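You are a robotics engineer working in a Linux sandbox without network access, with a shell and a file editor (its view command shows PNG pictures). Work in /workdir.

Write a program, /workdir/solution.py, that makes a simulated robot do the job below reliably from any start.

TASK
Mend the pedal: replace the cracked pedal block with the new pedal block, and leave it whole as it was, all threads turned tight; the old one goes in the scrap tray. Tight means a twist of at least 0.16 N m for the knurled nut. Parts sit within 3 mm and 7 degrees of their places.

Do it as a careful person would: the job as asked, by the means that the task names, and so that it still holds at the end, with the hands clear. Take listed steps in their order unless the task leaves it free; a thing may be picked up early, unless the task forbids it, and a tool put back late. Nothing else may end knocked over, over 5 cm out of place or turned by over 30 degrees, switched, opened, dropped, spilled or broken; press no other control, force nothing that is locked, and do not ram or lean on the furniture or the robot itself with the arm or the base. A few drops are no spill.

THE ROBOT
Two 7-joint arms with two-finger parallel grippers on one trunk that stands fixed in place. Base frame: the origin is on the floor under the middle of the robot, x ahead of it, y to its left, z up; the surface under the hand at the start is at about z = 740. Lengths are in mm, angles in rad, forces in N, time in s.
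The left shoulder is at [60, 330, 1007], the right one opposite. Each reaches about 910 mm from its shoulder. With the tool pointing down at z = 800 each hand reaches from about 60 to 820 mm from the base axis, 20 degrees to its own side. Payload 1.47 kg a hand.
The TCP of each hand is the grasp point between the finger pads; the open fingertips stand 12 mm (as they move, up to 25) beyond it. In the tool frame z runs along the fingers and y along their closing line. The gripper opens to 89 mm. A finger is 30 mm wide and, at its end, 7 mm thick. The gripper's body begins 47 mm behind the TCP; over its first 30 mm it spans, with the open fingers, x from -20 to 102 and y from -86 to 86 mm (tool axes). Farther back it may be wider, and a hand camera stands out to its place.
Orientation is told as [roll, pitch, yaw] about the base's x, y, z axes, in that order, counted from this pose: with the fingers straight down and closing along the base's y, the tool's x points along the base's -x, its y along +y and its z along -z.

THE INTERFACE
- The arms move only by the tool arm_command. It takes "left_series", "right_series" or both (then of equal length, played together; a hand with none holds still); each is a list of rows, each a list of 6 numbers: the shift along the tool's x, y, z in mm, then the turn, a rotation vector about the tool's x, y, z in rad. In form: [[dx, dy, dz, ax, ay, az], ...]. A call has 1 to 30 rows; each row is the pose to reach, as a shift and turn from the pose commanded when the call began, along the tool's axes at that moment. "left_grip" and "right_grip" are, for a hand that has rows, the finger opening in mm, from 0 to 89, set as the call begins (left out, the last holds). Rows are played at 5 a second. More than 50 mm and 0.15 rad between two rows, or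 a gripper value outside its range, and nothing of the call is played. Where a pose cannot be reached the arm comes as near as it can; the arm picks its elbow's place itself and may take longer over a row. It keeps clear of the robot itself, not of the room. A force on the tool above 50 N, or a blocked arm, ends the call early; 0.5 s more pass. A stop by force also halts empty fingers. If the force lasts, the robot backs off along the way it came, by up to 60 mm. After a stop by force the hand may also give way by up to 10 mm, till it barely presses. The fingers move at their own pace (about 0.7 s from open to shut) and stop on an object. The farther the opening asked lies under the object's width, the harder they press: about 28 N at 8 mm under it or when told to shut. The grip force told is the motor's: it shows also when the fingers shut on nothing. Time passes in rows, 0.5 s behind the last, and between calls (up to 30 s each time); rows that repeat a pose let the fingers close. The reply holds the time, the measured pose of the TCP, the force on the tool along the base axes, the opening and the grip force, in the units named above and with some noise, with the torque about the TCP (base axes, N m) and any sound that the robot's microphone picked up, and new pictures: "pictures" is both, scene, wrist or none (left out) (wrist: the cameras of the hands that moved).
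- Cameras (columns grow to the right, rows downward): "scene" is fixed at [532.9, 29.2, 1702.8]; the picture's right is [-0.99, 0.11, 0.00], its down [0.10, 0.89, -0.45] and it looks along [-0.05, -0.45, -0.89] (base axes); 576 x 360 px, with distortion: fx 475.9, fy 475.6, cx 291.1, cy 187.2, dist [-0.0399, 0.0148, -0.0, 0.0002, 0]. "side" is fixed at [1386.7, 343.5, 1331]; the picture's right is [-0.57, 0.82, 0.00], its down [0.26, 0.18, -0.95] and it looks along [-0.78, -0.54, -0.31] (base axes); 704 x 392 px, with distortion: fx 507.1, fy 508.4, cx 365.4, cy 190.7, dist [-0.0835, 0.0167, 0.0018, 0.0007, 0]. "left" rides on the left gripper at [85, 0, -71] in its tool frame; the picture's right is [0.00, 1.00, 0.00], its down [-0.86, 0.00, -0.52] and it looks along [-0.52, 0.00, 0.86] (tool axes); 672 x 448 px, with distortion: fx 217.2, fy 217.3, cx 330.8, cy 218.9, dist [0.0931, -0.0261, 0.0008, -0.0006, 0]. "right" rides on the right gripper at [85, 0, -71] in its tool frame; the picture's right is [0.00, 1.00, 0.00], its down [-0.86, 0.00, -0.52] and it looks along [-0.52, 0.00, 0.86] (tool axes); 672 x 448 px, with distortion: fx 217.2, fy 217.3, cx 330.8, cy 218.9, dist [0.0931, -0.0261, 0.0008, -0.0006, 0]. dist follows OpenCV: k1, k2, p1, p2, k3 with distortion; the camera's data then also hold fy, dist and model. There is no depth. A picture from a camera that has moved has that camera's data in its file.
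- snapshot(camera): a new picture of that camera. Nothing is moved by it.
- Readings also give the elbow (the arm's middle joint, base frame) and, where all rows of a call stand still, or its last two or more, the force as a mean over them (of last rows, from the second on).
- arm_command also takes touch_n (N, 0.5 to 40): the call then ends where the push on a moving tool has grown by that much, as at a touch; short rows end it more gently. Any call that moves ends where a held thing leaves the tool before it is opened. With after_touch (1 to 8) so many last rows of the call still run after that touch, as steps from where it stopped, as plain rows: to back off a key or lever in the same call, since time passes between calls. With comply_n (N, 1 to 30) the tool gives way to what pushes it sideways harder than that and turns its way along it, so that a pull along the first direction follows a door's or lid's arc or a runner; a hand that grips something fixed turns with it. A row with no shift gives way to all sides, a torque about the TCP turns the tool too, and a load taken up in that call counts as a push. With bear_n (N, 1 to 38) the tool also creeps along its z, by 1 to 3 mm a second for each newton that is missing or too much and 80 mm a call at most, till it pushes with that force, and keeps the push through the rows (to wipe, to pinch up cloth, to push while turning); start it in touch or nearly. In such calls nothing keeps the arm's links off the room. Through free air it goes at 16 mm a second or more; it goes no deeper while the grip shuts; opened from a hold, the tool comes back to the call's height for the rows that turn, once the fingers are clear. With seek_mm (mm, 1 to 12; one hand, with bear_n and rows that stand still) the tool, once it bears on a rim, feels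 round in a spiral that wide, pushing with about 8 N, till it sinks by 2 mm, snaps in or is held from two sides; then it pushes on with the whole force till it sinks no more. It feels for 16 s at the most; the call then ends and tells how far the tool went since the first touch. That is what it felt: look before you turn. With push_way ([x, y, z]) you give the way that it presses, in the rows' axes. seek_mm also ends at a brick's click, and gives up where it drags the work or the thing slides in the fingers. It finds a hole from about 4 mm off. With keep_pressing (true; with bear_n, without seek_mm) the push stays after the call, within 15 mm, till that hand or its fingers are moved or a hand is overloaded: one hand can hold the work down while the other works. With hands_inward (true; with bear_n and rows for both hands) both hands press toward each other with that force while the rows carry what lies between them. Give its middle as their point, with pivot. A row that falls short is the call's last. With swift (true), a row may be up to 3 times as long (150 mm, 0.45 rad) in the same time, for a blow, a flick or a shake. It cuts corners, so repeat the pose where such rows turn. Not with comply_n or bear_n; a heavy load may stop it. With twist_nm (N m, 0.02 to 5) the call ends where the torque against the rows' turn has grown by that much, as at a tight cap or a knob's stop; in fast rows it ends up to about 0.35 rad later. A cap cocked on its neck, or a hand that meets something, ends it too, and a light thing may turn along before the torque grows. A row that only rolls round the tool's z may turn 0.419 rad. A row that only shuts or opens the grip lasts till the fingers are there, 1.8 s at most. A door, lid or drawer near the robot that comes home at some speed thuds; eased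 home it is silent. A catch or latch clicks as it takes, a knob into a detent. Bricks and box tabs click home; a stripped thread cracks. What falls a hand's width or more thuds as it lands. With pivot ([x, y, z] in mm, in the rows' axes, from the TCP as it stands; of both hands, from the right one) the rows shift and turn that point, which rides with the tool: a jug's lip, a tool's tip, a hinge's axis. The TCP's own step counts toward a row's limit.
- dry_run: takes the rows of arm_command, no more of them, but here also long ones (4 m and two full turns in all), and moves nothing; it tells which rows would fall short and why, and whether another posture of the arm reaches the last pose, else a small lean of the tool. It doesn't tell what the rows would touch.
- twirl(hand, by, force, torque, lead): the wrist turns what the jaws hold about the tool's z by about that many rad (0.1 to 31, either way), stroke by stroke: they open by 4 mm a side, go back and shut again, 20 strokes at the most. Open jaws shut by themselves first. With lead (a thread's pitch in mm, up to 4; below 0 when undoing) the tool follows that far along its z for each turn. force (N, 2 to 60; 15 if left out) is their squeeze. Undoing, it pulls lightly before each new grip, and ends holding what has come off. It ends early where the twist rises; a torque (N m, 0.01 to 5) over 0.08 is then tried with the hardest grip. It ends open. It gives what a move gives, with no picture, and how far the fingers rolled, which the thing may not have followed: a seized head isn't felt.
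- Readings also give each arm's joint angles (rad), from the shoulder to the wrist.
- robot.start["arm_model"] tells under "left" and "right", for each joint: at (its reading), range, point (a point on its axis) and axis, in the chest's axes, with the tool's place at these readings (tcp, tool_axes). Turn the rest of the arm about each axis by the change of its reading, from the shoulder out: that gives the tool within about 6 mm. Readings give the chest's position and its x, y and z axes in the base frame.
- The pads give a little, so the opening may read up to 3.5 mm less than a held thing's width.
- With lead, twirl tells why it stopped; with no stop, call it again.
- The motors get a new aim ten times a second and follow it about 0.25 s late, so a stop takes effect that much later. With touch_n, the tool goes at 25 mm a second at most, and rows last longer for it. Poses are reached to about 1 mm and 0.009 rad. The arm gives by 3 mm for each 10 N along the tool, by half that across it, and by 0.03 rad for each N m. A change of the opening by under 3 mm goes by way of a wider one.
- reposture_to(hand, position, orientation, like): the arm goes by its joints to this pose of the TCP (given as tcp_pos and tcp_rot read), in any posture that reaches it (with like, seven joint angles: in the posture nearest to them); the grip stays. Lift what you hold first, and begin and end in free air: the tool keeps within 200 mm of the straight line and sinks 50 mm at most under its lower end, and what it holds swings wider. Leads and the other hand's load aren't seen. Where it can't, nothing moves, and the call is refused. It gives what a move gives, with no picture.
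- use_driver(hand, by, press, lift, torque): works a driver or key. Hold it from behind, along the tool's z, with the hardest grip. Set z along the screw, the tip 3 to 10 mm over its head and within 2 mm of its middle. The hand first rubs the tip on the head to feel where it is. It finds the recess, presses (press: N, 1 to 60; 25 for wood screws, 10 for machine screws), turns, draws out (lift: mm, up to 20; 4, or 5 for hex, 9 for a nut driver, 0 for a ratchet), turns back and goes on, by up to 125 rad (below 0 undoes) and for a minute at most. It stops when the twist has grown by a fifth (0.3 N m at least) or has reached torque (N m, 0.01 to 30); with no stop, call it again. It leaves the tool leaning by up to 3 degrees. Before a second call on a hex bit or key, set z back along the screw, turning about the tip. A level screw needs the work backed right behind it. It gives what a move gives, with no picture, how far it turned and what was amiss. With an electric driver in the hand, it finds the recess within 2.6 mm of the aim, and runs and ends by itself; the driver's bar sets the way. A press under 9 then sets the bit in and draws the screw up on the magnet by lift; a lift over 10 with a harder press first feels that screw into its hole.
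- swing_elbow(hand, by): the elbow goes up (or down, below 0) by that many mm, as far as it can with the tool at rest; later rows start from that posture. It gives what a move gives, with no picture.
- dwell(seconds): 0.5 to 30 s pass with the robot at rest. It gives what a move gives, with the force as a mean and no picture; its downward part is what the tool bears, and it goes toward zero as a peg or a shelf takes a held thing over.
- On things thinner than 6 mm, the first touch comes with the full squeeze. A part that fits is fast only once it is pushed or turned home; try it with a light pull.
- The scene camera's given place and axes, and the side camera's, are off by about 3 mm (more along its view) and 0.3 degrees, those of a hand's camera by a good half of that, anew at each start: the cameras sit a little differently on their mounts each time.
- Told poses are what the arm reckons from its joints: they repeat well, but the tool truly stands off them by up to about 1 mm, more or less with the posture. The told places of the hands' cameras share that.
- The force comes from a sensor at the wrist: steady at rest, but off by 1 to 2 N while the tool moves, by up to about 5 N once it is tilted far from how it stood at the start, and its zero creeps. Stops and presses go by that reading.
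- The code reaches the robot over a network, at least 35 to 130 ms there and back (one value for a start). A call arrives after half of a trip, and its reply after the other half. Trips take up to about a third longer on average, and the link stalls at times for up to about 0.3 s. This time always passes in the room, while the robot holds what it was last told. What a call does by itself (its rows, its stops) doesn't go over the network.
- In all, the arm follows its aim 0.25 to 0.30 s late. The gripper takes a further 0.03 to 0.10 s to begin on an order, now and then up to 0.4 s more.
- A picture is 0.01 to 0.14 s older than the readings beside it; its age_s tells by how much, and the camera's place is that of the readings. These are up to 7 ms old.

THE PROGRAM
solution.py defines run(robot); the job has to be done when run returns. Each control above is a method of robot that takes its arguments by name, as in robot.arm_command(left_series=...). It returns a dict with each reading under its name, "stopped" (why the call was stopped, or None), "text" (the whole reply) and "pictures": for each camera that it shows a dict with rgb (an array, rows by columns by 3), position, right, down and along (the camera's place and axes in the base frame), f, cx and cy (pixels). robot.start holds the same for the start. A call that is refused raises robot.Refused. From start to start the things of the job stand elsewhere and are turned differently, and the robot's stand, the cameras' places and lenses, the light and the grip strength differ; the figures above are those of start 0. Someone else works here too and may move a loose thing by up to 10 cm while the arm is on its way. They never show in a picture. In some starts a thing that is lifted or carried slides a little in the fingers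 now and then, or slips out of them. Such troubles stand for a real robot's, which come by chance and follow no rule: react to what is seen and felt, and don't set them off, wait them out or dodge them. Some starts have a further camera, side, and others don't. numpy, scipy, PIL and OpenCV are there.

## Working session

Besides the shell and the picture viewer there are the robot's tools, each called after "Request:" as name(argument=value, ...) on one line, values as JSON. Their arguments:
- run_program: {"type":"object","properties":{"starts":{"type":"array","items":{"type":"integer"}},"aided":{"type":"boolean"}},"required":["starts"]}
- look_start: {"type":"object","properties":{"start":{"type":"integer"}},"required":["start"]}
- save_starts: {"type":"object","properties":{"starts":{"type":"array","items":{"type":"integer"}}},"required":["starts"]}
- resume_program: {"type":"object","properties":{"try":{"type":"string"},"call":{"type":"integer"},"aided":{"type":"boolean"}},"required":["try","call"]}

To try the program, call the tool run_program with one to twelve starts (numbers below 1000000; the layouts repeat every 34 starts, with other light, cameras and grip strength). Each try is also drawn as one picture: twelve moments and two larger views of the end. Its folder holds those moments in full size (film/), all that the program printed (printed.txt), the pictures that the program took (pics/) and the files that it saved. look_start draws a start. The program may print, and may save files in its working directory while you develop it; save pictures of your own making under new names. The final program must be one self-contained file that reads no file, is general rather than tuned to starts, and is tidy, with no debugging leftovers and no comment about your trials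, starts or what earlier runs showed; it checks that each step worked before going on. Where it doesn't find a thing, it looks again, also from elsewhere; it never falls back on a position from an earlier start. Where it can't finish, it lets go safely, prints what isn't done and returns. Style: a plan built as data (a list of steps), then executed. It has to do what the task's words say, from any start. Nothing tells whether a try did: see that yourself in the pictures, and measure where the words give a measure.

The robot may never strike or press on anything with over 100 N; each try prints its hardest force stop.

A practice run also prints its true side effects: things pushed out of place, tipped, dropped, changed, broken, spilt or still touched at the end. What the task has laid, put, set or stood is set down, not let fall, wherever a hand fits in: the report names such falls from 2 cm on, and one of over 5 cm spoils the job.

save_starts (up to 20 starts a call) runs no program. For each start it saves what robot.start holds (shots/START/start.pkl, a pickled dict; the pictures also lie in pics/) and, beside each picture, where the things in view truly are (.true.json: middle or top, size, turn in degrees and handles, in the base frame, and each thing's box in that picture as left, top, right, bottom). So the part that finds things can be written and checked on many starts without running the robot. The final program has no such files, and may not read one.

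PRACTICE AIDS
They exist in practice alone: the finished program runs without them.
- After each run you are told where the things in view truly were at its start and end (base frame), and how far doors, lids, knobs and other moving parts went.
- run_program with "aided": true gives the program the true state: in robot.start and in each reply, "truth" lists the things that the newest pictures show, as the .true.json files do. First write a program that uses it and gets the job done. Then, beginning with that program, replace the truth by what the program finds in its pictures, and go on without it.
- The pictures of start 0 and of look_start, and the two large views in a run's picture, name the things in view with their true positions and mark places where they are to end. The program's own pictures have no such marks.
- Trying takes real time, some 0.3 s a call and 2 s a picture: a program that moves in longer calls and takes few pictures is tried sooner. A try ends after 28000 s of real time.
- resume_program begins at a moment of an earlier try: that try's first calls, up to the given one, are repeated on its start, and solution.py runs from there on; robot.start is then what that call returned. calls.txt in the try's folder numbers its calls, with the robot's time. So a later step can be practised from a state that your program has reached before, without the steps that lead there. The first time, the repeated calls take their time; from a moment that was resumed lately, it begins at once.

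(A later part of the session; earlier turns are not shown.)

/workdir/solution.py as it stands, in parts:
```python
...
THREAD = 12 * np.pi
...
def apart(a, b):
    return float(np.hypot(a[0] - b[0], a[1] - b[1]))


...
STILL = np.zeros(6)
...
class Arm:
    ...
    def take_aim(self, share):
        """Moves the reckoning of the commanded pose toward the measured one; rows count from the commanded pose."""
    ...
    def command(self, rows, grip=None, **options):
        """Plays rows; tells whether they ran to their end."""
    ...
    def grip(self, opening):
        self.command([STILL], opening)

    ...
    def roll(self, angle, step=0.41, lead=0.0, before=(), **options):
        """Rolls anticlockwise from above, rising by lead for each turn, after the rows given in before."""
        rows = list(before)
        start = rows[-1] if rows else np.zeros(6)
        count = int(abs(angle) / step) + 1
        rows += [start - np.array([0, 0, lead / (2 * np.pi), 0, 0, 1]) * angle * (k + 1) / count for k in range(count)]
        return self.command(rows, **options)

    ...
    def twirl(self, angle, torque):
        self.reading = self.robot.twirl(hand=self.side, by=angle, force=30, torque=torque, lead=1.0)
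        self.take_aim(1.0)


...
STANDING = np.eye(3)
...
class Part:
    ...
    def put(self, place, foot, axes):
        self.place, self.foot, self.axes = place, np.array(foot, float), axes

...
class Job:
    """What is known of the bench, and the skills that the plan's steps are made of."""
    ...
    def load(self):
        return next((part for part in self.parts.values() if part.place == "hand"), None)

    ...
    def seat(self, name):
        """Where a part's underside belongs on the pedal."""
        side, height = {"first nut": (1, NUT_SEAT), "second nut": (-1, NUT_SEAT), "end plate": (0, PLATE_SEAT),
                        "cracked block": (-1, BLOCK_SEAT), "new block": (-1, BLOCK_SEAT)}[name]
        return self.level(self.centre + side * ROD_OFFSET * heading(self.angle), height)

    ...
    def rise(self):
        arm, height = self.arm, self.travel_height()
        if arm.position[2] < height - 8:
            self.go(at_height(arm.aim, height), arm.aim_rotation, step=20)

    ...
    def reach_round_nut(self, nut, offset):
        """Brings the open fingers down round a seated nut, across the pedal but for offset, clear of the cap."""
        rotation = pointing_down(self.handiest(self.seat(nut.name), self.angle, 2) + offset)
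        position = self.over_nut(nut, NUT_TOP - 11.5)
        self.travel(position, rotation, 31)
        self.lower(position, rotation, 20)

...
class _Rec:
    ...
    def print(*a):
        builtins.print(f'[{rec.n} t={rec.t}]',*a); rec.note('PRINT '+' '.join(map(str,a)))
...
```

```bash
cd /workdir && grep -ah "tighten" runs/018_start1{48,37,66}/trace.txt | grep -a "'by'" | sed 's/p=.*w=/w=/' | cut -c1-260; grep -ah "'by'" runs/018_*/trace.txt | wc -l
```

```text
262 t=541.8 tighten {'by': 1.3, 'force': 30, 'torque': 0.22, 'lead': 1.0} rows=0 w=34.0 gf=0.0 q7=0.506 fingers rolled=1.292
269 t=556.9 tighten {'by': 1.3, 'force': 30, 'torque': 0.22, 'lead': 1.0} rows=0 w=34.0 gf=0.1 q7=0.511 fingers rolled=1.292
276 t=579.7 tighten {'by': 1.3, 'force': 30, 'torque': 0.2, 'lead': 1.0} rows=0 w=34.0 gf=0.0 q7=0.641 fingers rolled=1.292
283 t=598.9 tighten {'by': 1.3, 'force': 30, 'torque': 0.19, 'lead': 1.0} rows=0 w=34.0 gf=0.1 q7=-0.487 STOP the twist at the wrist rose to the torque asked for fingers rolled=0.175
289 t=612.5 tighten {'by': 1.3, 'force': 30, 'torque': 0.22, 'lead': 1.0} rows=0 w=34.3 gf=0.1 q7=0.49 fingers rolled=1.292
296 t=627.4 tighten {'by': 1.3, 'force': 30, 'torque': 0.22, 'lead': 1.0} rows=0 w=34.3 gf=0.0 q7=0.485 fingers rolled=1.292
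303 t=642.5 tighten {'by': 1.3, 'force': 30, 'torque': 0.2, 'lead': 1.0} rows=0 w=34.3 gf=0.1 q7=0.483 fingers rolled=1.292
310 t=657.3 tighten {'by': 1.3, 'force': 30, 'torque': 0.19, 'lead': 1.0} rows=0 w=34.3 gf=0.0 q7=0.496 fingers rolled=1.292
317 t=672.3 tighten {'by': 1.3, 'force': 30, 'torque': 0.18, 'lead': 1.0} rows=0 w=34.3 gf=0.0 q7=0.497 fingers rolled=1.292
324 t=692.3 tighten {'by': 1.3, 'force': 30, 'torque': 0.175, 'lead': 1.0} rows=0 w=34.0 gf=0.1 q7=-0.311 STOP the twist at the wrist rose to the torque asked for fingers rolled=0.367
244 t=542.7 tighten {'by': 1.3, 'force': 30, 'torque': 0.22, 'lead': 1.0} rows=0 w=33.9 gf=0.0 q7=1.475 STOP the twist at the wrist rose to the torque asked for fingers rolled=0.82
250 t=561.9 tighten {'by': 1.3, 'force': 30, 'torque': 0.22, 'lead': 1.0} rows=0 w=33.9 gf=0.1 q7=1.401 STOP the twist at the wrist rose to the torque asked for fingers rolled=0.297
247 t=532.8 tighten {'by': 1.3, 'force': 30, 'torque': 0.22, 'lead': 1.0} rows=0 w=33.9 gf=0.0 q7=1.698 STOP the twist at the wrist rose to the torque asked for fingers rolled=1.1
253 t=552.0 tighten {'by': 1.3, 'force': 30, 'torque': 0.22, 'lead': 1.0} rows=0 w=33.9 gf=0.0 q7=1.95 STOP the twist at the wrist rose to the torque asked for fingers rolled=0.471
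30
```

```bash
cd /workdir && for d in runs/01[1258]_*; do g=$(grep -a "take_hold.*grip" $d/trace.txt | head -3 | sed 's/.* gf=\([0-9.]*\).*/\1/' | tr '\n' ' '); t=$(grep -a "'by'" $d/trace.txt | sed "s/.*'force': \([0-9]*\), 'torque': \([0-9.]*\).*\(STOP the twist at the wrist rose to\).*rolled=\(.*\)/\2!\4/; s/.*'force': \([0-9]*\), 'torque': \([0-9.]*\).*STOP \(.\{25\}\).*/\2[\3]/; s/.*'force': \([0-9]*\), 'torque': \([0-9.]*\).*/\2/" | tr '\n' ' '); echo "${d:5} gf $g | $t" | cut -c1-200; done; grep -a -A3 "^283 \|^324 " runs/018_start148/calls.txt | head
```

```text
011_start34 gf  | 
011_start36 gf  | 
011_start37 gf  | 
011_start38 gf  | 
011_start40 gf  | 
011_start42 gf  | 
011_start43 gf  | 
011_start44 gf  | 
011_start45 gf  | 
011_start50 gf  | 
011_start51 gf  | 
011_start54 gf  | 
012_start68 gf  | 0.22 0.22 0.22 0.2 0.19 0.19 0.22 0.22 0.22 0.2 0.19 0.19!0.017 0.22 0.22!0.96 
012_start69 gf  | 0.22!0.541 0.22!0.471 
012_start70 gf  | 
012_start73 gf  | 
012_start75 gf  | 0.22!0.384 0.22!0.524 
012_start79 gf  | 
012_start80 gf  | 
012_start81 gf  | 
012_start82 gf  | 0.22!0.471 0.22 0.22 0.22 0.2 0.19 0.19 0.22 0.22 0.22!0.175 
012_start89 gf  | 
012_start91 gf  | 
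012_start99 gf  | 0.22!0.175 0.22!0.524 
015_start103 gf  | 0.22!0.192 0.22!0.349 
015_start105 gf  | 0.22!0.297 0.22!0.175 
015_start106 gf  | 0.22!0.367 0.22!0.175 
015_start108 gf  | 0.22!0.297 0.22!0.017 
015_start110 gf 0.1  | 0.22!0.035 0.22!0.192 
015_start111 gf  | 0.22!0.192 0.22!0.035 
015_start112 gf  | 0.22!0.175 0.22 0.22 0.22!0.646 
015_start113 gf  | 
015_start114 gf  | 0.22!0.524 0.22!0.175 
015_start121 gf  | 0.22 0.22 0.22 0.2 0.19 0.19 0.22 0.22 0.22 0.2 0.19 0.19 0.22 0.22 0.22 0.2!0.017 0.22 0.22 0.22 0.2!0.175 
015_start125 gf  | 0.22!0.035 0.22!0.471 
015_start81 gf  | 0.22!0.175 0.22!0.454 
018_start137 gf 27.6 27.7 27.9  | 0.22!0.82 0.22!0.297 
018_start143 gf 28.0 27.6 28.0  | 0.22!0.524 0.22!0.175 
018_start147 gf 27.8 28.1 27.4  | 0.22!0.175 0.22!0.297 
018_start148 gf 21.1 20.9 21.6  | 0.22 0.22 0.2 0.19!0.175 0.22 0.22 0.2 0.19 0.18 0.175!0.367 
018_start149 gf 22.9 23.1 22.7  | 0.22!0.297 0.22!0.524 
018_start150 gf 27.3 27.9 28.1  | 0.22!0.175 0.22!0.175 
018_start153 gf 27.6 27.8 28.2  | 
018_start159 gf 26.8 27.2 27.3  | 0.22!0.524 0.22!1.047 
018_start166 gf 28.1 27.8 28.0  | 0.22!1.1 0.22!0.471 
018_start167 gf 28.3 27.4 28.1  | 0.22!0.82 0.22!0.017 
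018_start168 gf 27.8 27.9 28.1  | 0.22!0.017 0.22!0.332 
018_start169 gf 27.6 27.5 27.9  | 0.22!0.908 0.22!0.384 
283 598.9 s twirl
284 600.2 s arm_command
285 601.3 s arm_command
286 602.5 s arm_command
--
324 692.3 s twirl
325 693.7 s arm_command
326 694.7 s arm_command
327 695.7 s arm_commandgrep: runs/011_start34/trace.txt: No such file or directory
grep: runs/011_start34/trace.txt: No such file or directory
grep: runs/011_start36/trace.txt: No such file or directory
grep: runs/011_start36/trace.txt: No such file or directory
grep: runs/011_start37/trace.txt: No such file or directory
grep: runs/011_start37/trace.txt: No such file or directory
grep: runs/011_start38/trace.txt: No such file or directory
grep: runs/011_start38/trace.txt: No such file or directory
grep: runs/011_start40/trace.txt: No such file or directory
grep: runs/011_start40/trace.txt: No such file or directory
grep: runs/011_start42/trace.txt: No such file or directory
grep: runs/011_start42/trace.txt: No such file or directory
grep: runs/011_start43/trace.txt: No such file or directory
grep: runs/011_start43/trace.txt: No such file or directory
grep: runs/011_start44/trace.txt: No such file or directory
grep: runs/011_start44/trace.txt: No such file or directory
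grep: runs/011_start45/trace.txt: No such file or directory
grep: runs/011_start45/trace.txt: No such file or directory
grep: runs/011_start50/trace.txt: No such file or directory
grep: runs/011_start50/trace.txt: No such file or directory
grep: runs/011_start51/trace.txt: No such file or directory
grep: runs/011_start51/trace.txt: No such file or directory
grep: runs/011_start54/trace.txt: No such file or directory
grep: runs/011_start54/trace.txt: No such file or directory
```

```bash
cd /workdir && awk '$1>=250 && $1<=264' runs/018_start148/trace.txt | sed 's/right_//g' | cut -c1-220; sed -n '250,258p' runs/018_start148/calls.txt; ls dev; for r in 013_start0 014_start0 006_start5 007_start5 008_start5; do echo == $r; head -c 900 runs/$r/printed.txt; done
```

```text
250 t=511.6 put_on_nut.stroke.roll {'grip': 30.0} rows=15 p=[483.0, -390.3, 904.1] r=[0.002, -0.002, -0.625] F=[-0.4, 0.2, -0.4] w=30.5 gf=0.0 q7=-2.646
251 t=516.4 put_on_nut.stroke.roll {'twist_nm': 0.07, 'grip': 18.0} rows=14 p=[482.8, -389.3, 903.6] r=[0.001, -0.003, 0.36] F=[-0.9, 3.0, 0.1] w=21.6 gf=9.4 q7=2.641
252 t=520.2 put_on_nut.stroke.roll {'grip': 30.0} rows=15 p=[483.5, -390.0, 905.1] r=[0.002, 0.004, -0.63] F=[-0.3, 0.1, -0.6] w=30.5 gf=0.1 q7=-2.644
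253 t=522.8 put_on_nut.stroke.roll {'twist_nm': 0.07, 'grip': 18.0} rows=14 p=[483.1, -389.0, 904.8] r=[-0.004, -0.003, -2.594] F=[0.2, 0.4, -0.5] w=21.9 gf=11.1 q7=-0.681 STOP stopped in row 7 (right hand): the torque g
254 t=525.0 put_on_nut.stroke.roll {'grip': 30.0} rows=7 p=[482.6, -390.2, 905.0] r=[0.0, 0.002, -0.621] F=[0.1, 0.2, -0.3] w=30.5 gf=0.1 q7=-2.651
255 t=526.6 put_on_nut.stroke.roll {'twist_nm': 0.07, 'grip': 18.0} rows=14 p=[482.9, -389.7, 905.0] r=[-0.004, 0.0, -1.267] F=[-0.1, 0.4, -0.3] w=21.6 gf=11.0 q7=-2.004 STOP stopped in row 4 (right hand): the torque gre
256 t=527.6 put_on_nut.grip {'grip': 31.0} rows=1 p=[482.9, -389.7, 905.0] r=[-0.004, 0.0, -1.267] F=[-0.2, 0.6, -0.4] w=31.3 gf=0.0 q7=-2.004
257 t=528.7 tighten.reach_round_nut.travel.rise {} rows=2 p=[482.6, -389.7, 925.8] r=[-0.002, -0.002, -1.265] F=[-0.2, 0.4, -0.8] w=31.3 gf=0.0 q7=-2.0
258 t=530.3 tighten.reach_round_nut.travel.sweep.roll {'grip': 31.0} rows=3 p=[482.7, -389.6, 926.0] r=[-0.003, -0.003, -2.491] F=[-0.3, 0.4, -0.3] w=31.3 gf=0.3 q7=-0.784
259 t=531.1 tighten.reach_round_nut.travel.sweep {'grip': 31.0} rows=1 p=[482.8, -389.5, 926.1] r=[-0.003, -0.003, -2.487] F=[-0.5, 0.1, -0.4] w=31.3 gf=0.1 q7=-0.785
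260 t=531.9 tighten.reach_round_nut.lower {} rows=1 p=[483.3, -389.8, 917.5] r=[0.002, 0.004, -2.478] F=[-0.1, 0.3, 0.0] w=31.3 gf=0.1 q7=-0.798
261 t=533.5 tighten.reach_round_nut.lower {'touch_n': 6} rows=5 p=[483.4, -389.8, 897.1] r=[0.0, 0.002, -2.487] F=[0.0, 0.3, -0.4] w=31.3 gf=0.0 q7=-0.791
262 t=541.8 tighten {'by': 1.3, 'force': 30, 'torque': 0.22, 'lead': 1.0} rows=0 p=[482.9, -389.7, 896.8] r=[0.0, 0.004, 2.501] F=[0.0, 0.1, -0.6] w=34.0 gf=0.0 q7=0.506 fingers rolled=1.292
263 t=543.2 tighten.grip {'grip': 32.0} rows=1 p=[483.0, -389.7, 896.8] r=[0.0, 0.004, 2.501] F=[-0.5, 0.4, -0.3] w=32.1 gf=0.1 q7=0.506
264 t=544.2 tighten.reach_round_nut.travel.rise {} rows=2 p=[482.7, -389.5, 925.7] r=[0.0, 0.004, 2.501] F=[-0.2, 0.6, -0.5] w=32.1 gf=0.0 q7=0.508
250 511.6 s arm_command
251 516.4 s arm_command
252 520.2 s arm_command
253 522.8 s arm_command
254 525.0 s arm_command
255 526.6 s arm_command
256 527.6 s arm_command
257 528.7 s arm_command
258 530.3 s arm_command
a.png
b.png
base.py
c1.py
drop1.py
drop2.py
drops.py
edit.py
ex1.py
ex2.py
ex3.py
ex4.py
ex5.py
exlib.py
fit.py
lay.py
lib.py
m0.png
m1.png
m2.png
mount.pkl
show.py
t_blk.py
t_cal.py
t_d.py
t_det.py
t_diff.py
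t_dingy.py
t_e.py
t_fallen.py
t_map.py
t_masks.py
t_masks2.py
t_moved.py
t_near.py
t_noway.py
t_nut.py
t_pedal.py
t_plan.py
t_plan2.py
t_room.py
t_ways.py
t_z.py
util.py
v1.py
v2.py
v3.py
v4.py
v5.py
== 013_start0
a [ 450. -350. 1000.] err [-34.4 -34.   65.7] [-0.004  0.004  0.61 ] 
b [ 450. -350. 1000.] err [-34.4 -33.7  66.2] [-1.000e-03  5.000e-03  2.013e+00] 
long [ 451.4 -295.9  937.3] err [ -86.1 -109.3   65.9] [2.000e-03 3.000e-03 2.015e+00] 
still [ 451.4 -295.9  937.3] err [ -85.8 -109.3   66.4] [2.000e-03 6.000e-03 2.011e+00] 
down [ 451.4 -295.9  917.3] err [ -85.5 -109.5   66.6] [2.000e-03 6.000e-03 2.011e+00] 
feel [ 451.4 -295.9  902.3] err [ -85.6 -109.4   66.2] [2.000e-03 6.000e-03 2.011e+00] 
tiny [ 451.7 -295.9  902.3] err [ -86.  -109.5   66.2] [2.000e-03 6.000e-03 2.011e+00] 
tiny [ 452.  -295.9  902.3] err [ -87.2 -108.5   66.3] [2.000e-03 6.000e-03 2.011e+00] 
tiny [ 452.  -295.4  902.3] err [ -87.2 -109.1   66.3] [2.000e-03 6.000e-03 2.011e+00] 
tiny [ 451.4 -295.4  902.3] err [ -86.4 -110.1   66. ] [2.000e-03 6.000e-03 2.011e+00] 
long [ 427.4 -359.2 1019.3] err [ -2.7 -42.== 014_start0
a [ 450. -350. 1000.] err [-0.3  0.4 -0.2] [-0.002 -0.002  0.003] 
b [ 450. -350. 1000.] err [-0.1  0.3  0.3] [-0.    -0.002  0.006] 
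long [ 451.4 -295.9  977.3] err [-0.3  0.4 -0.3] [-0.003  0.004  0.003] 
still [ 451.4 -295.9  977.3] err [-0.1  0.2  0.1] [-0.003  0.003 -0.   ] 
down [ 451.4 -295.9  957.3] err [-0.3  0.4  0. ] [-0.003  0.004 -0.   ] 
feel [ 451.4 -295.9  942.3] err [-0.   0.2  0.2] [-0.003  0.003 -0.   ] 
tiny [ 451.7 -295.9  942.3] err [-0.4  0.2  0.1] [-0.003  0.003 -0.   ] 
tiny [ 452.  -295.9  942.3] err [-0.6  0.2  0.1] [-0.003  0.003 -0.   ] 
tiny [ 452.  -295.4  942.3] err [-0.6 -0.3  0.2] [-0.003  0.003 -0.   ] 
tiny [ 451.4 -295.4  942.3] err [-0.  -0.3  0.1] [-0.003  0.003 -0.   ] 
long [ 427.4 -359.2 1059.3] err [-0.2 -0.2  1.1] [ 0.002 -0.004 -0.003] 
still [ 427.4 -359.2 1059.3] err [-0.3 -0.1 -0.3] [ 0.001 -0.003 -0.001] 
down [ 427.4 -359.2 1039.3] err [-== 006_start5
[at nut] t=195.8 p=[581.8, 101.3, 900.3] r=[-0.005, 0.002, -3.136] F=[0.3, -0.1, -0.2] T=[0.01, 0.05, 0.0] w=32.8 gf=0.0 q=[0.447, 0.393, -0.037, 1.721, 0.009, 1.028, 0.414] stop=None
[tw] t=257.4 p=[581.3, 101.1, 902.7] r=[-0.004, 0.005, 3.129] F=[0.4, -0.1, -0.4] T=[0.01, 0.07, 0.0] w=32.8 gf=0.1 q=[0.36, 0.386, 0.066, 1.724, -0.035, 1.028, 0.426] stop=None
{'stopped': None, 't': 257.4, 'fingers rolled': -12.566, 'strokes': 6}
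    [([582.0, 101.0, 880.0], -136.0, 0), ([535.0, 54.0, 874.0], -135.0, 0)]
[tw] t=265.8 p=[581.5, 101.1, 907.9] r=[0.004, -0.002, -0.712] F=[0.4, 0.0, -0.8] T=[0.0, 0.09, 0.0] w=21.6 gf=27.9 q=[0.658, 0.394, -0.283, 1.714, 0.122, 1.047, 2.763] stop=it has come off its thread and is still held
{'stopped': 'it has come off its thread and is still held', 't': 265.8, 'fingers rolled': -2.443, 'strokes': 2}
    [([581.0, 101.0, 885.0], 4.0, 1), ([535.0, 54.0, 874.0],== 007_start5
[above] t=4.0 p=[581.9, 101.0, 930.5] r=[0.002, 0.002, 0.169] F=[0.1, 0.1, 0.2] Fm=None T=[-0.02, 0.01, 0.01] w=31.9 gf=0.1 q3=-1.974 q7=-2.149 stop=None
every row is in reach
[roll with shift] t=5.1 p=[581.7, 101.3, 930.1] r=[0.0, 0.0, 0.173] F=[0.1, 0.4, -0.2] Fm=None T=[-0.05, 0.02, 0.01] w=31.9 gf=0.1 q3=-1.979 q7=-2.149 stop=None
[at] t=6.1 p=[582.4, 100.4, 896.6] r=[0.0, 0.002, 0.175] F=[0.1, 0.0, 0.0] Fm=None T=[0.0, 0.02, 0.02] w=31.9 gf=0.0 q3=-2.007 q7=-2.117 stop=None
[at] t=6.9 p=[582.0, 101.6, 897.6] r=[0.0, 0.002, 0.176] F=[0.0, 0.1, 0.0] Fm=None T=[-0.02, 0.0, 0.01] w=31.9 gf=0.1 q3=-2.004 q7=-2.117 stop=None
[grip 19] t=8.2 p=[582.1, 101.2, 897.5] r=[0.0, 0.002, 0.176] F=[0.1, -0.3, -0.1] Fm=[0.2, -0.21, -0.04] T=[0.04, 0.01, -0.01] w=22.5 gf=13.4 q3=-2.005 q7=-2.117 stop=None
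[grip 14] t=9.2 p=[582.1, 101.2, 897.6] r=[0.0, 0.002, 0.176] F=[0.1, 0.1, 0.0] Fm=[0.14, -0.09,== 008_start5
[loosen] t=11.0 p=[581.6, 100.6, 897.2] r=[0.0, 0.0, 1.381] F=[0.6, -2.5, -1.6] Fm=None T=[-0.07, 0.03, 0.01] w=22.5 gf=27.0 q3=-2.215 q7=-1.018 stop=None {"left joints allow a turn about the tool's z of": [2.269, -4.189]}
[up] t=14.0 p=[582.1, 100.7, 904.0] r=[-0.001, -0.003, 0.208] F=[0.0, 0.1, 0.0] Fm=None T=[-0.01, 0.01, 0.01] w=30.4 gf=0.1 q3=-2.009 q7=-2.096 stop=None {"left joints allow a turn about the tool's z of": [1.047, -5.411]}
[stroke 6.4] t=17.6 p=[581.9, 101.1, 904.8] r=[-0.001, 0.0, -0.871] F=[0.3, 0.3, 0.0] Fm=None T=[-0.05, 0.03, -0.01] w=22.1 gf=24.6 q3=-2.302 q7=2.964 stop=None {"left joints allow a turn about the tool's z of": [6.283, -0.175]}
[back] t=21.4 p=[581.8, 100.5, 903.4] r=[-0.003, -0.002, 0.206] F=[-0.1, -0.1, -0.1] Fm=None T=[0.02, -0.01, 0.02] w=30.0 gf=0.1 q3=-1.604 q7=-1.892 stop=None {"left joints allow a turn about the tool's z of": [1.222, -5.411]}
```

```bash
cd /workdir && python - <<'E'
import pickle
for r in ('018_start148','018_start166'):
    L=pickle.load(open(f'runs/{r}/log.pkl','rb')); print(repr(L[-1]['centre']),L[-1]['angle'],L[-1]['mount'])
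s=pickle.load(open('shots/12/start.pkl','rb')); print(s['arm_model']['right']['point'][0], s['chest position'], s['chest axes'], list(s))
E
grep -a "put_on_nut.grip" runs/018_start166/trace.txt | cut -c1-60
cat > dev/tight_lib.py <<'E'


# ======== development only ========
import pickle, traceback
def setup(robot,side,centre,angle):
    st=dict(robot.start); st.setdefault('arm_model',{k:{'point':[[60,330*s,0]]} for k,s in (('left',1),('right',-1))})
    st.setdefault('chest position',[0,0,1007]); st.setdefault('chest axes',np.eye(3))
    class R:
        start=st; Refused=robot.Refused
        def __getattr__(s,n): return getattr(robot,n)
    j=Job(R()); j.arm=j.arms[side=='right']; j.centre=np.array(centre); j.angle=angle
    class T:
        def leaflet_gap(s,p): return np.full(len(p),999.)
    j.table=T()
    for n in ('first nut','second nut','end plate'): j.parts[n].put('pedal',j.seat(n),STANDING); j.parts[n].turned_in=THREAD
    return j
def yaw(j,name):
    r=j.robot.snapshot(camera=j.arm.side)
    T=[t for t in r['truth'] if 'centre' in t and 'knurled' in t['name'] and apart(t['centre'],j.seat(name))<5]
    return T[0]['yaw'] if T else None
def tq(j): return j.arm.reading[j.arm.side+'_wrist_torque'][2]
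E
cat > dev/tight1.py <<'E'
def run(robot):
    j=setup(robot,SIDE,CENTRE,ANGLE); a=j.arm
    for name in ('first nut','second nut'):
        nut=j.parts[name]
        j.reach_round_nut(nut,0.5); print(name,'yaw',yaw(j,name)); a.grip(0); a.grip(0)
        z=[]
        for _ in range(4): a.command([STILL]*3); z.append(tq(j))
        print('zero',z,'gf',a.reading[a.side+'_finger_force'],a.width)
        if name=='first nut':
            o=[]
            for k in range(10):
                a.command([[0,0,0,0,0,0.025*i] for i in (1,2,3,4,4,4)]); o.append(f"{tq(j):.2f}/{yaw(j,name)}")
            print('slow',*o)
        def trial(tag,f):
            j.reach_round_nut(nut,0.6); a.grip(0); w=a.twist; f(); t=tq(j); st=a.stopped; w-=a.twist; a.grip(32)
            print(tag,'rolled %.2f'%w,'tq',t,'yaw',yaw(j,name),str(st)[:50])
        a.grip(32)
        if name=='second nut':
            for T in (0.12,0.14,0.16,0.18):
                trial(f'twirl{T}',lambda:a.twirl(1.2,T))
        for k in range(2): trial('twirl.22',lambda:a.twirl(1.2,0.22))
        def tw60():
            a.reading=robot.twirl(hand=a.side,by=1.2,force=60,torque=0.3,lead=1.0); a.take_aim(1.0)
        for k in range(2): trial('twirl60',tw60)
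        for k in range(2): trial('mid',lambda:a.roll(-1.2,0.1))
        for k in range(2): trial('fast',lambda:a.roll(-1.2,0.41))
        for k in range(2): trial('swift',lambda:a.command([[0,0,0,0,0,0.44*i] for i in (1,2,2.7,2.7)],swift=True))
    j.rise()
E
python - <<'E'
import pickle
L=pickle.load(open('/workdir/runs/018_start148/log.pkl','rb'))
import glob
src=''.join(open(f).read() for f in sorted(glob.glob('/workdir/src/p?_*.py'))+['/workdir/dev/tight_lib.py','/workdir/dev/tight1.py'])
open('/workdir/solution.py','w').write(src+f"\nSIDE='right';CENTRE={L[-1]['centre'].tolist()};ANGLE={float(L[-1]['angle'])}\n")
E
```

```text
array([ 450.1071109, -389.8878117,  740.3      ]) 0.005413065101909531 [ 2.65852796e+00  1.70505689e+00 -1.86742673e+00 -6.09217252e-04
  4.83953337e-04 -1.87030581e-05]
array([558.07673003,  78.30763866, 739.3       ]) 0.7909882620243383 [ 1.45985712e+00  7.68018264e-01 -2.00801697e+00 -4.62536695e-04
  3.74523543e-04 -3.58256359e-05]
[60.0, -330.0, 0.0] [-0.0, 0.0, 1006.9] [[1.0, 0.0004, 0.0], [-0.0004, 1.0, 0.0], [0.0, 0.0, 1.0]] ['stopped', 'text', 't', 'left_tcp_pos', 'left_tcp_rot', 'left_force', 'left_wrist_torque', 'left_gripper_width', 'left_finger_force', 'left_joint angles', 'left_elbow', 'right_tcp_pos', 'right_tcp_rot', 'right_force', 'right_wrist_torque', 'right_gripper_width', 'right_finger_force', 'right_joint angles', 'right_elbow', 'chest position', 'chest axes', 'pictures', 'arm_model']
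205 t=416.2 put_on_nut.grip {'left_grip': 31.0} rows=1 p=[53
242 t=511.4 put_on_nut.grip {'left_grip': 31.0} rows=1 p=[58
```

Request:
resume_program(try="018_start148", call=256, aided=true)

```text
start 148: the program ran to its end; ended at 891 s after 259 calls; force stops 0; side effects: none; picture: runs/019_start148/film.png
truly, at the start (base frame, mm): pedal block middle [483.0, -390.0, 826.0], turned 180.0 degrees; pedal block middle [452.0, -449.0, 776.0], turned 94.0 degrees; pedal barrel middle [450.0, -390.0, 825.0], turned -180.0 degrees; pedal end plate middle [450.0, -390.0, 870.0], turned 180.0 degrees; knurled nut middle [483.0, -390.0, 874.0], turned -180.0 degrees; knurled nut middle [417.0, -390.0, 874.0], turned -180.0 degrees; cracked pedal block middle [417.0, -390.0, 826.0], turned 180.0 degrees; scrap tray top [271.0, -384.0, 744.0], turned -168.0 degrees; leaflet middle [481.0, -592.0, 873.0], turned -178.0 degrees; scrap tray middle [271.0, -384.0, 755.0], turned -168.0 degrees
truly, at the end (base frame, mm): pedal block middle [483.0, -390.0, 826.0], turned 180.0 degrees; pedal block middle [417.0, -390.0, 826.0], turned -90.0 degrees; pedal barrel middle [450.0, -390.0, 825.0], turned -180.0 degrees; pedal end plate middle [451.0, -390.0, 870.0], turned -180.0 degrees; knurled nut middle [483.0, -390.0, 874.0], turned 157.0 degrees; knurled nut middle [417.0, -390.0, 874.0], turned -2.0 degrees; cracked pedal block middle [270.0, -381.0, 780.0], turned -151.0 degrees; scrap tray top [271.0, -384.0, 744.0], turned -168.0 degrees; leaflet middle [481.0, -592.0, 873.0], turned -178.0 degrees; scrap tray middle [271.0, -384.0, 755.0], turned -168.0 degrees; rubber pad middle [768.0, -380.0, 755.0], turned 180.0 degrees; saddle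 washer middle [768.0, -317.0, 758.0], turned -180.0 degrees; nose spacer middle [768.0, -506.0, 771.0], turned -180.0 degrees; saddle wing nut middle [768.0, -254.0, 760.0], turned -90.0 degrees
first nut yaw -179.0
zero [0.01, 0.01, 0.01, 0.02] gf 20.9 22.4
slow 0.03/176.0 0.04/174.0 0.00/174.0 0.07/171.0 0.07/167.0 0.08/163.0 0.09/161.0 0.05/160.0 0.03/160.0 0.03/160.0
twirl.22 rolled 1.19 tq 0.01 yaw 160.0 None
twirl.22 rolled 1.20 tq 0.01 yaw 159.0 None
twirl60 rolled 1.21 tq 0.01 yaw 159.0 None
twirl60 rolled 1.20 tq 0.01 yaw 158.0 None
mid rolled 1.20 tq 0.02 yaw 158.0 None
mid rolled 1.18 tq -0.02 yaw 158.0 None
fast rolled 1.21 tq -0.06 yaw 157.0 None
fast rolled 1.20 tq -0.02 yaw 157.0 None
swift rolled 1.18 tq -0.02 yaw 157.0 None
swift rolled 1.19 tq -0.04 yaw 156.0 None
second nut yaw 12.0
zero [0.0, -0.01, -0.01, 0.0] gf 21.4 21.6
twirl0.12 rolled 0.17 tq 0.01 yaw 9.0 the twist at the wrist rose to the torque asked fo
twirl0.14 rolled 0.25 tq 0.01 yaw 5.0 the twist at the wrist rose to the torque asked fo
twirl0.16 rolled 0.30 tq 0.01 yaw 3.0 the twist at the wrist rose to the torque asked fo
twirl0.18 rolled 1.16 tq 0.0 yaw 2.0 None
twirl.22 rolled 1.15 tq 0.01 yaw 1.0 None
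twirl.22 rolled 1.16 tq -0.01 yaw 1.0 None
twirl60 rolled 1.16 tq 0.0 yaw 0.0 None
twirl60 rolled 1.16 tq 0.0 yaw 0.0 None
mid rolled 1.16 tq 0.03 yaw 0.0 None
mid rolled 1.15 tq 0.08 yaw -1.0 None
fast rolled 1.15 tq 0.03 yaw -1.0 None
fast rolled 1.15 tq 0.04 yaw -1.0 None
swift rolled 1.14 tq -0.08 yaw -1.0 None
swift rolled 1.14 tq 0.01 yaw -2.0 None
```

```bash
cd /workdir && grep -a "put_on_nut.grip" runs/018_start16[78]/trace.txt | cut -c1-100
cat > dev/tight2.py <<'E'
def run(robot):
    p=np.array(robot.start['left_tcp_pos']); c,an=min(PLACES,key=lambda q:apart(q[0],p))
    j=setup(robot,'left',c,an); a=j.arm
    for name in ('first nut','second nut'):
        nut=j.parts[name]
        j.reach_round_nut(nut,0.65); o=[str(yaw(j,name))]
        for k,T in enumerate((0.22,)*5+(0.26,0.3,0.3)):
            if k: j.reach_round_nut(nut,0.65)
            a.twirl(1.3,T); r=a.reading['fingers rolled']; st='!' if 'rose' in str(a.stopped) else ''; a.grip(32)
            o.append(f"{T}{st}({r})>{yaw(j,name)}")
        print(name,*o)
    j.rise()
E
python - <<'E'
import pickle,glob
P=[]
for s in (167,168):
    L=pickle.load(open(f'/workdir/runs/018_start{s}/log.pkl','rb')); P.append((L[-1]['centre'].tolist(),float(L[-1]['angle'])))
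src=''.join(open(f).read() for f in sorted(glob.glob('/workdir/src/p?_*.py'))+['/workdir/dev/tight_lib.py','/workdir/dev/tight2.py'])
open('/workdir/solution.py','w').write(src+f"\nPLACES={P}\n")
E
```

```text
runs/018_start167/trace.txt:219 t=442.0 put_on_nut.grip {'left_grip': 31.0} rows=1 p=[606.0, -16.4, 
runs/018_start167/trace.txt:256 t=537.6 put_on_nut.grip {'left_grip': 31.0} rows=1 p=[652.2, 30.5, 9
runs/018_start168/trace.txt:378 t=761.9 put_on_nut.grip {'left_grip': 31.0} rows=1 p=[535.0, 54.6, 9
runs/018_start168/trace.txt:415 t=849.9 put_on_nut.grip {'left_grip': 31.0} rows=1 p=[581.9, 101.5, 
```

```bash
cd /workdir && cat dev/tight2.py && cat dev/tight_lib.py | head -80 && wc -l src/*.py solution.py
```

```text
def run(robot):
    p=np.array(robot.start['left_tcp_pos']); c,an=min(PLACES,key=lambda q:apart(q[0],p))
    j=setup(robot,'left',c,an); a=j.arm
    for name in ('first nut','second nut'):
        nut=j.parts[name]
        j.reach_round_nut(nut,0.65); o=[str(yaw(j,name))]
        for k,T in enumerate((0.22,)*5+(0.26,0.3,0.3)):
            if k: j.reach_round_nut(nut,0.65)
            a.twirl(1.3,T); r=a.reading['fingers rolled']; st='!' if 'rose' in str(a.stopped) else ''; a.grip(32)
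            o.append(f"{T}{st}({r})>{yaw(j,name)}")
        print(name,*o)
    j.rise()


# ======== development only ========
import pickle, traceback
def setup(robot,side,centre,angle):
    st=dict(robot.start); st.setdefault('arm_model',{k:{'point':[[60,330*s,0]]} for k,s in (('left',1),('right',-1))})
    st.setdefault('chest position',[0,0,1007]); st.setdefault('chest axes',np.eye(3))
    class R:
        start=st; Refused=robot.Refused
        def __getattr__(s,n): return getattr(robot,n)
    j=Job(R()); j.arm=j.arms[side=='right']; j.centre=np.array(centre); j.angle=angle
    class T:
        def leaflet_gap(s,p): return np.full(len(p),999.)
    j.table=T()
    for n in ('first nut','second nut','end plate'): j.parts[n].put('pedal',j.seat(n),STANDING); j.parts[n].turned_in=THREAD
    return j
def yaw(j,name):
    r=j.robot.snapshot(camera=j.arm.side)
    T=[t for t in r['truth'] if 'centre' in t and 'knurled' in t['name'] and apart(t['centre'],j.seat(name))<5]
    return T[0]['yaw'] if T else None
def tq(j): return j.arm.reading[j.arm.side+'_wrist_torque'][2]
    80 src/dbg.py
    54 src/p0_head.py
   321 src/p1_vision.py
   177 src/p2_arm.py
   257 src/p3_parts.py
   865 src/p4_job.py
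  1709 solution.py
  3463 total
```

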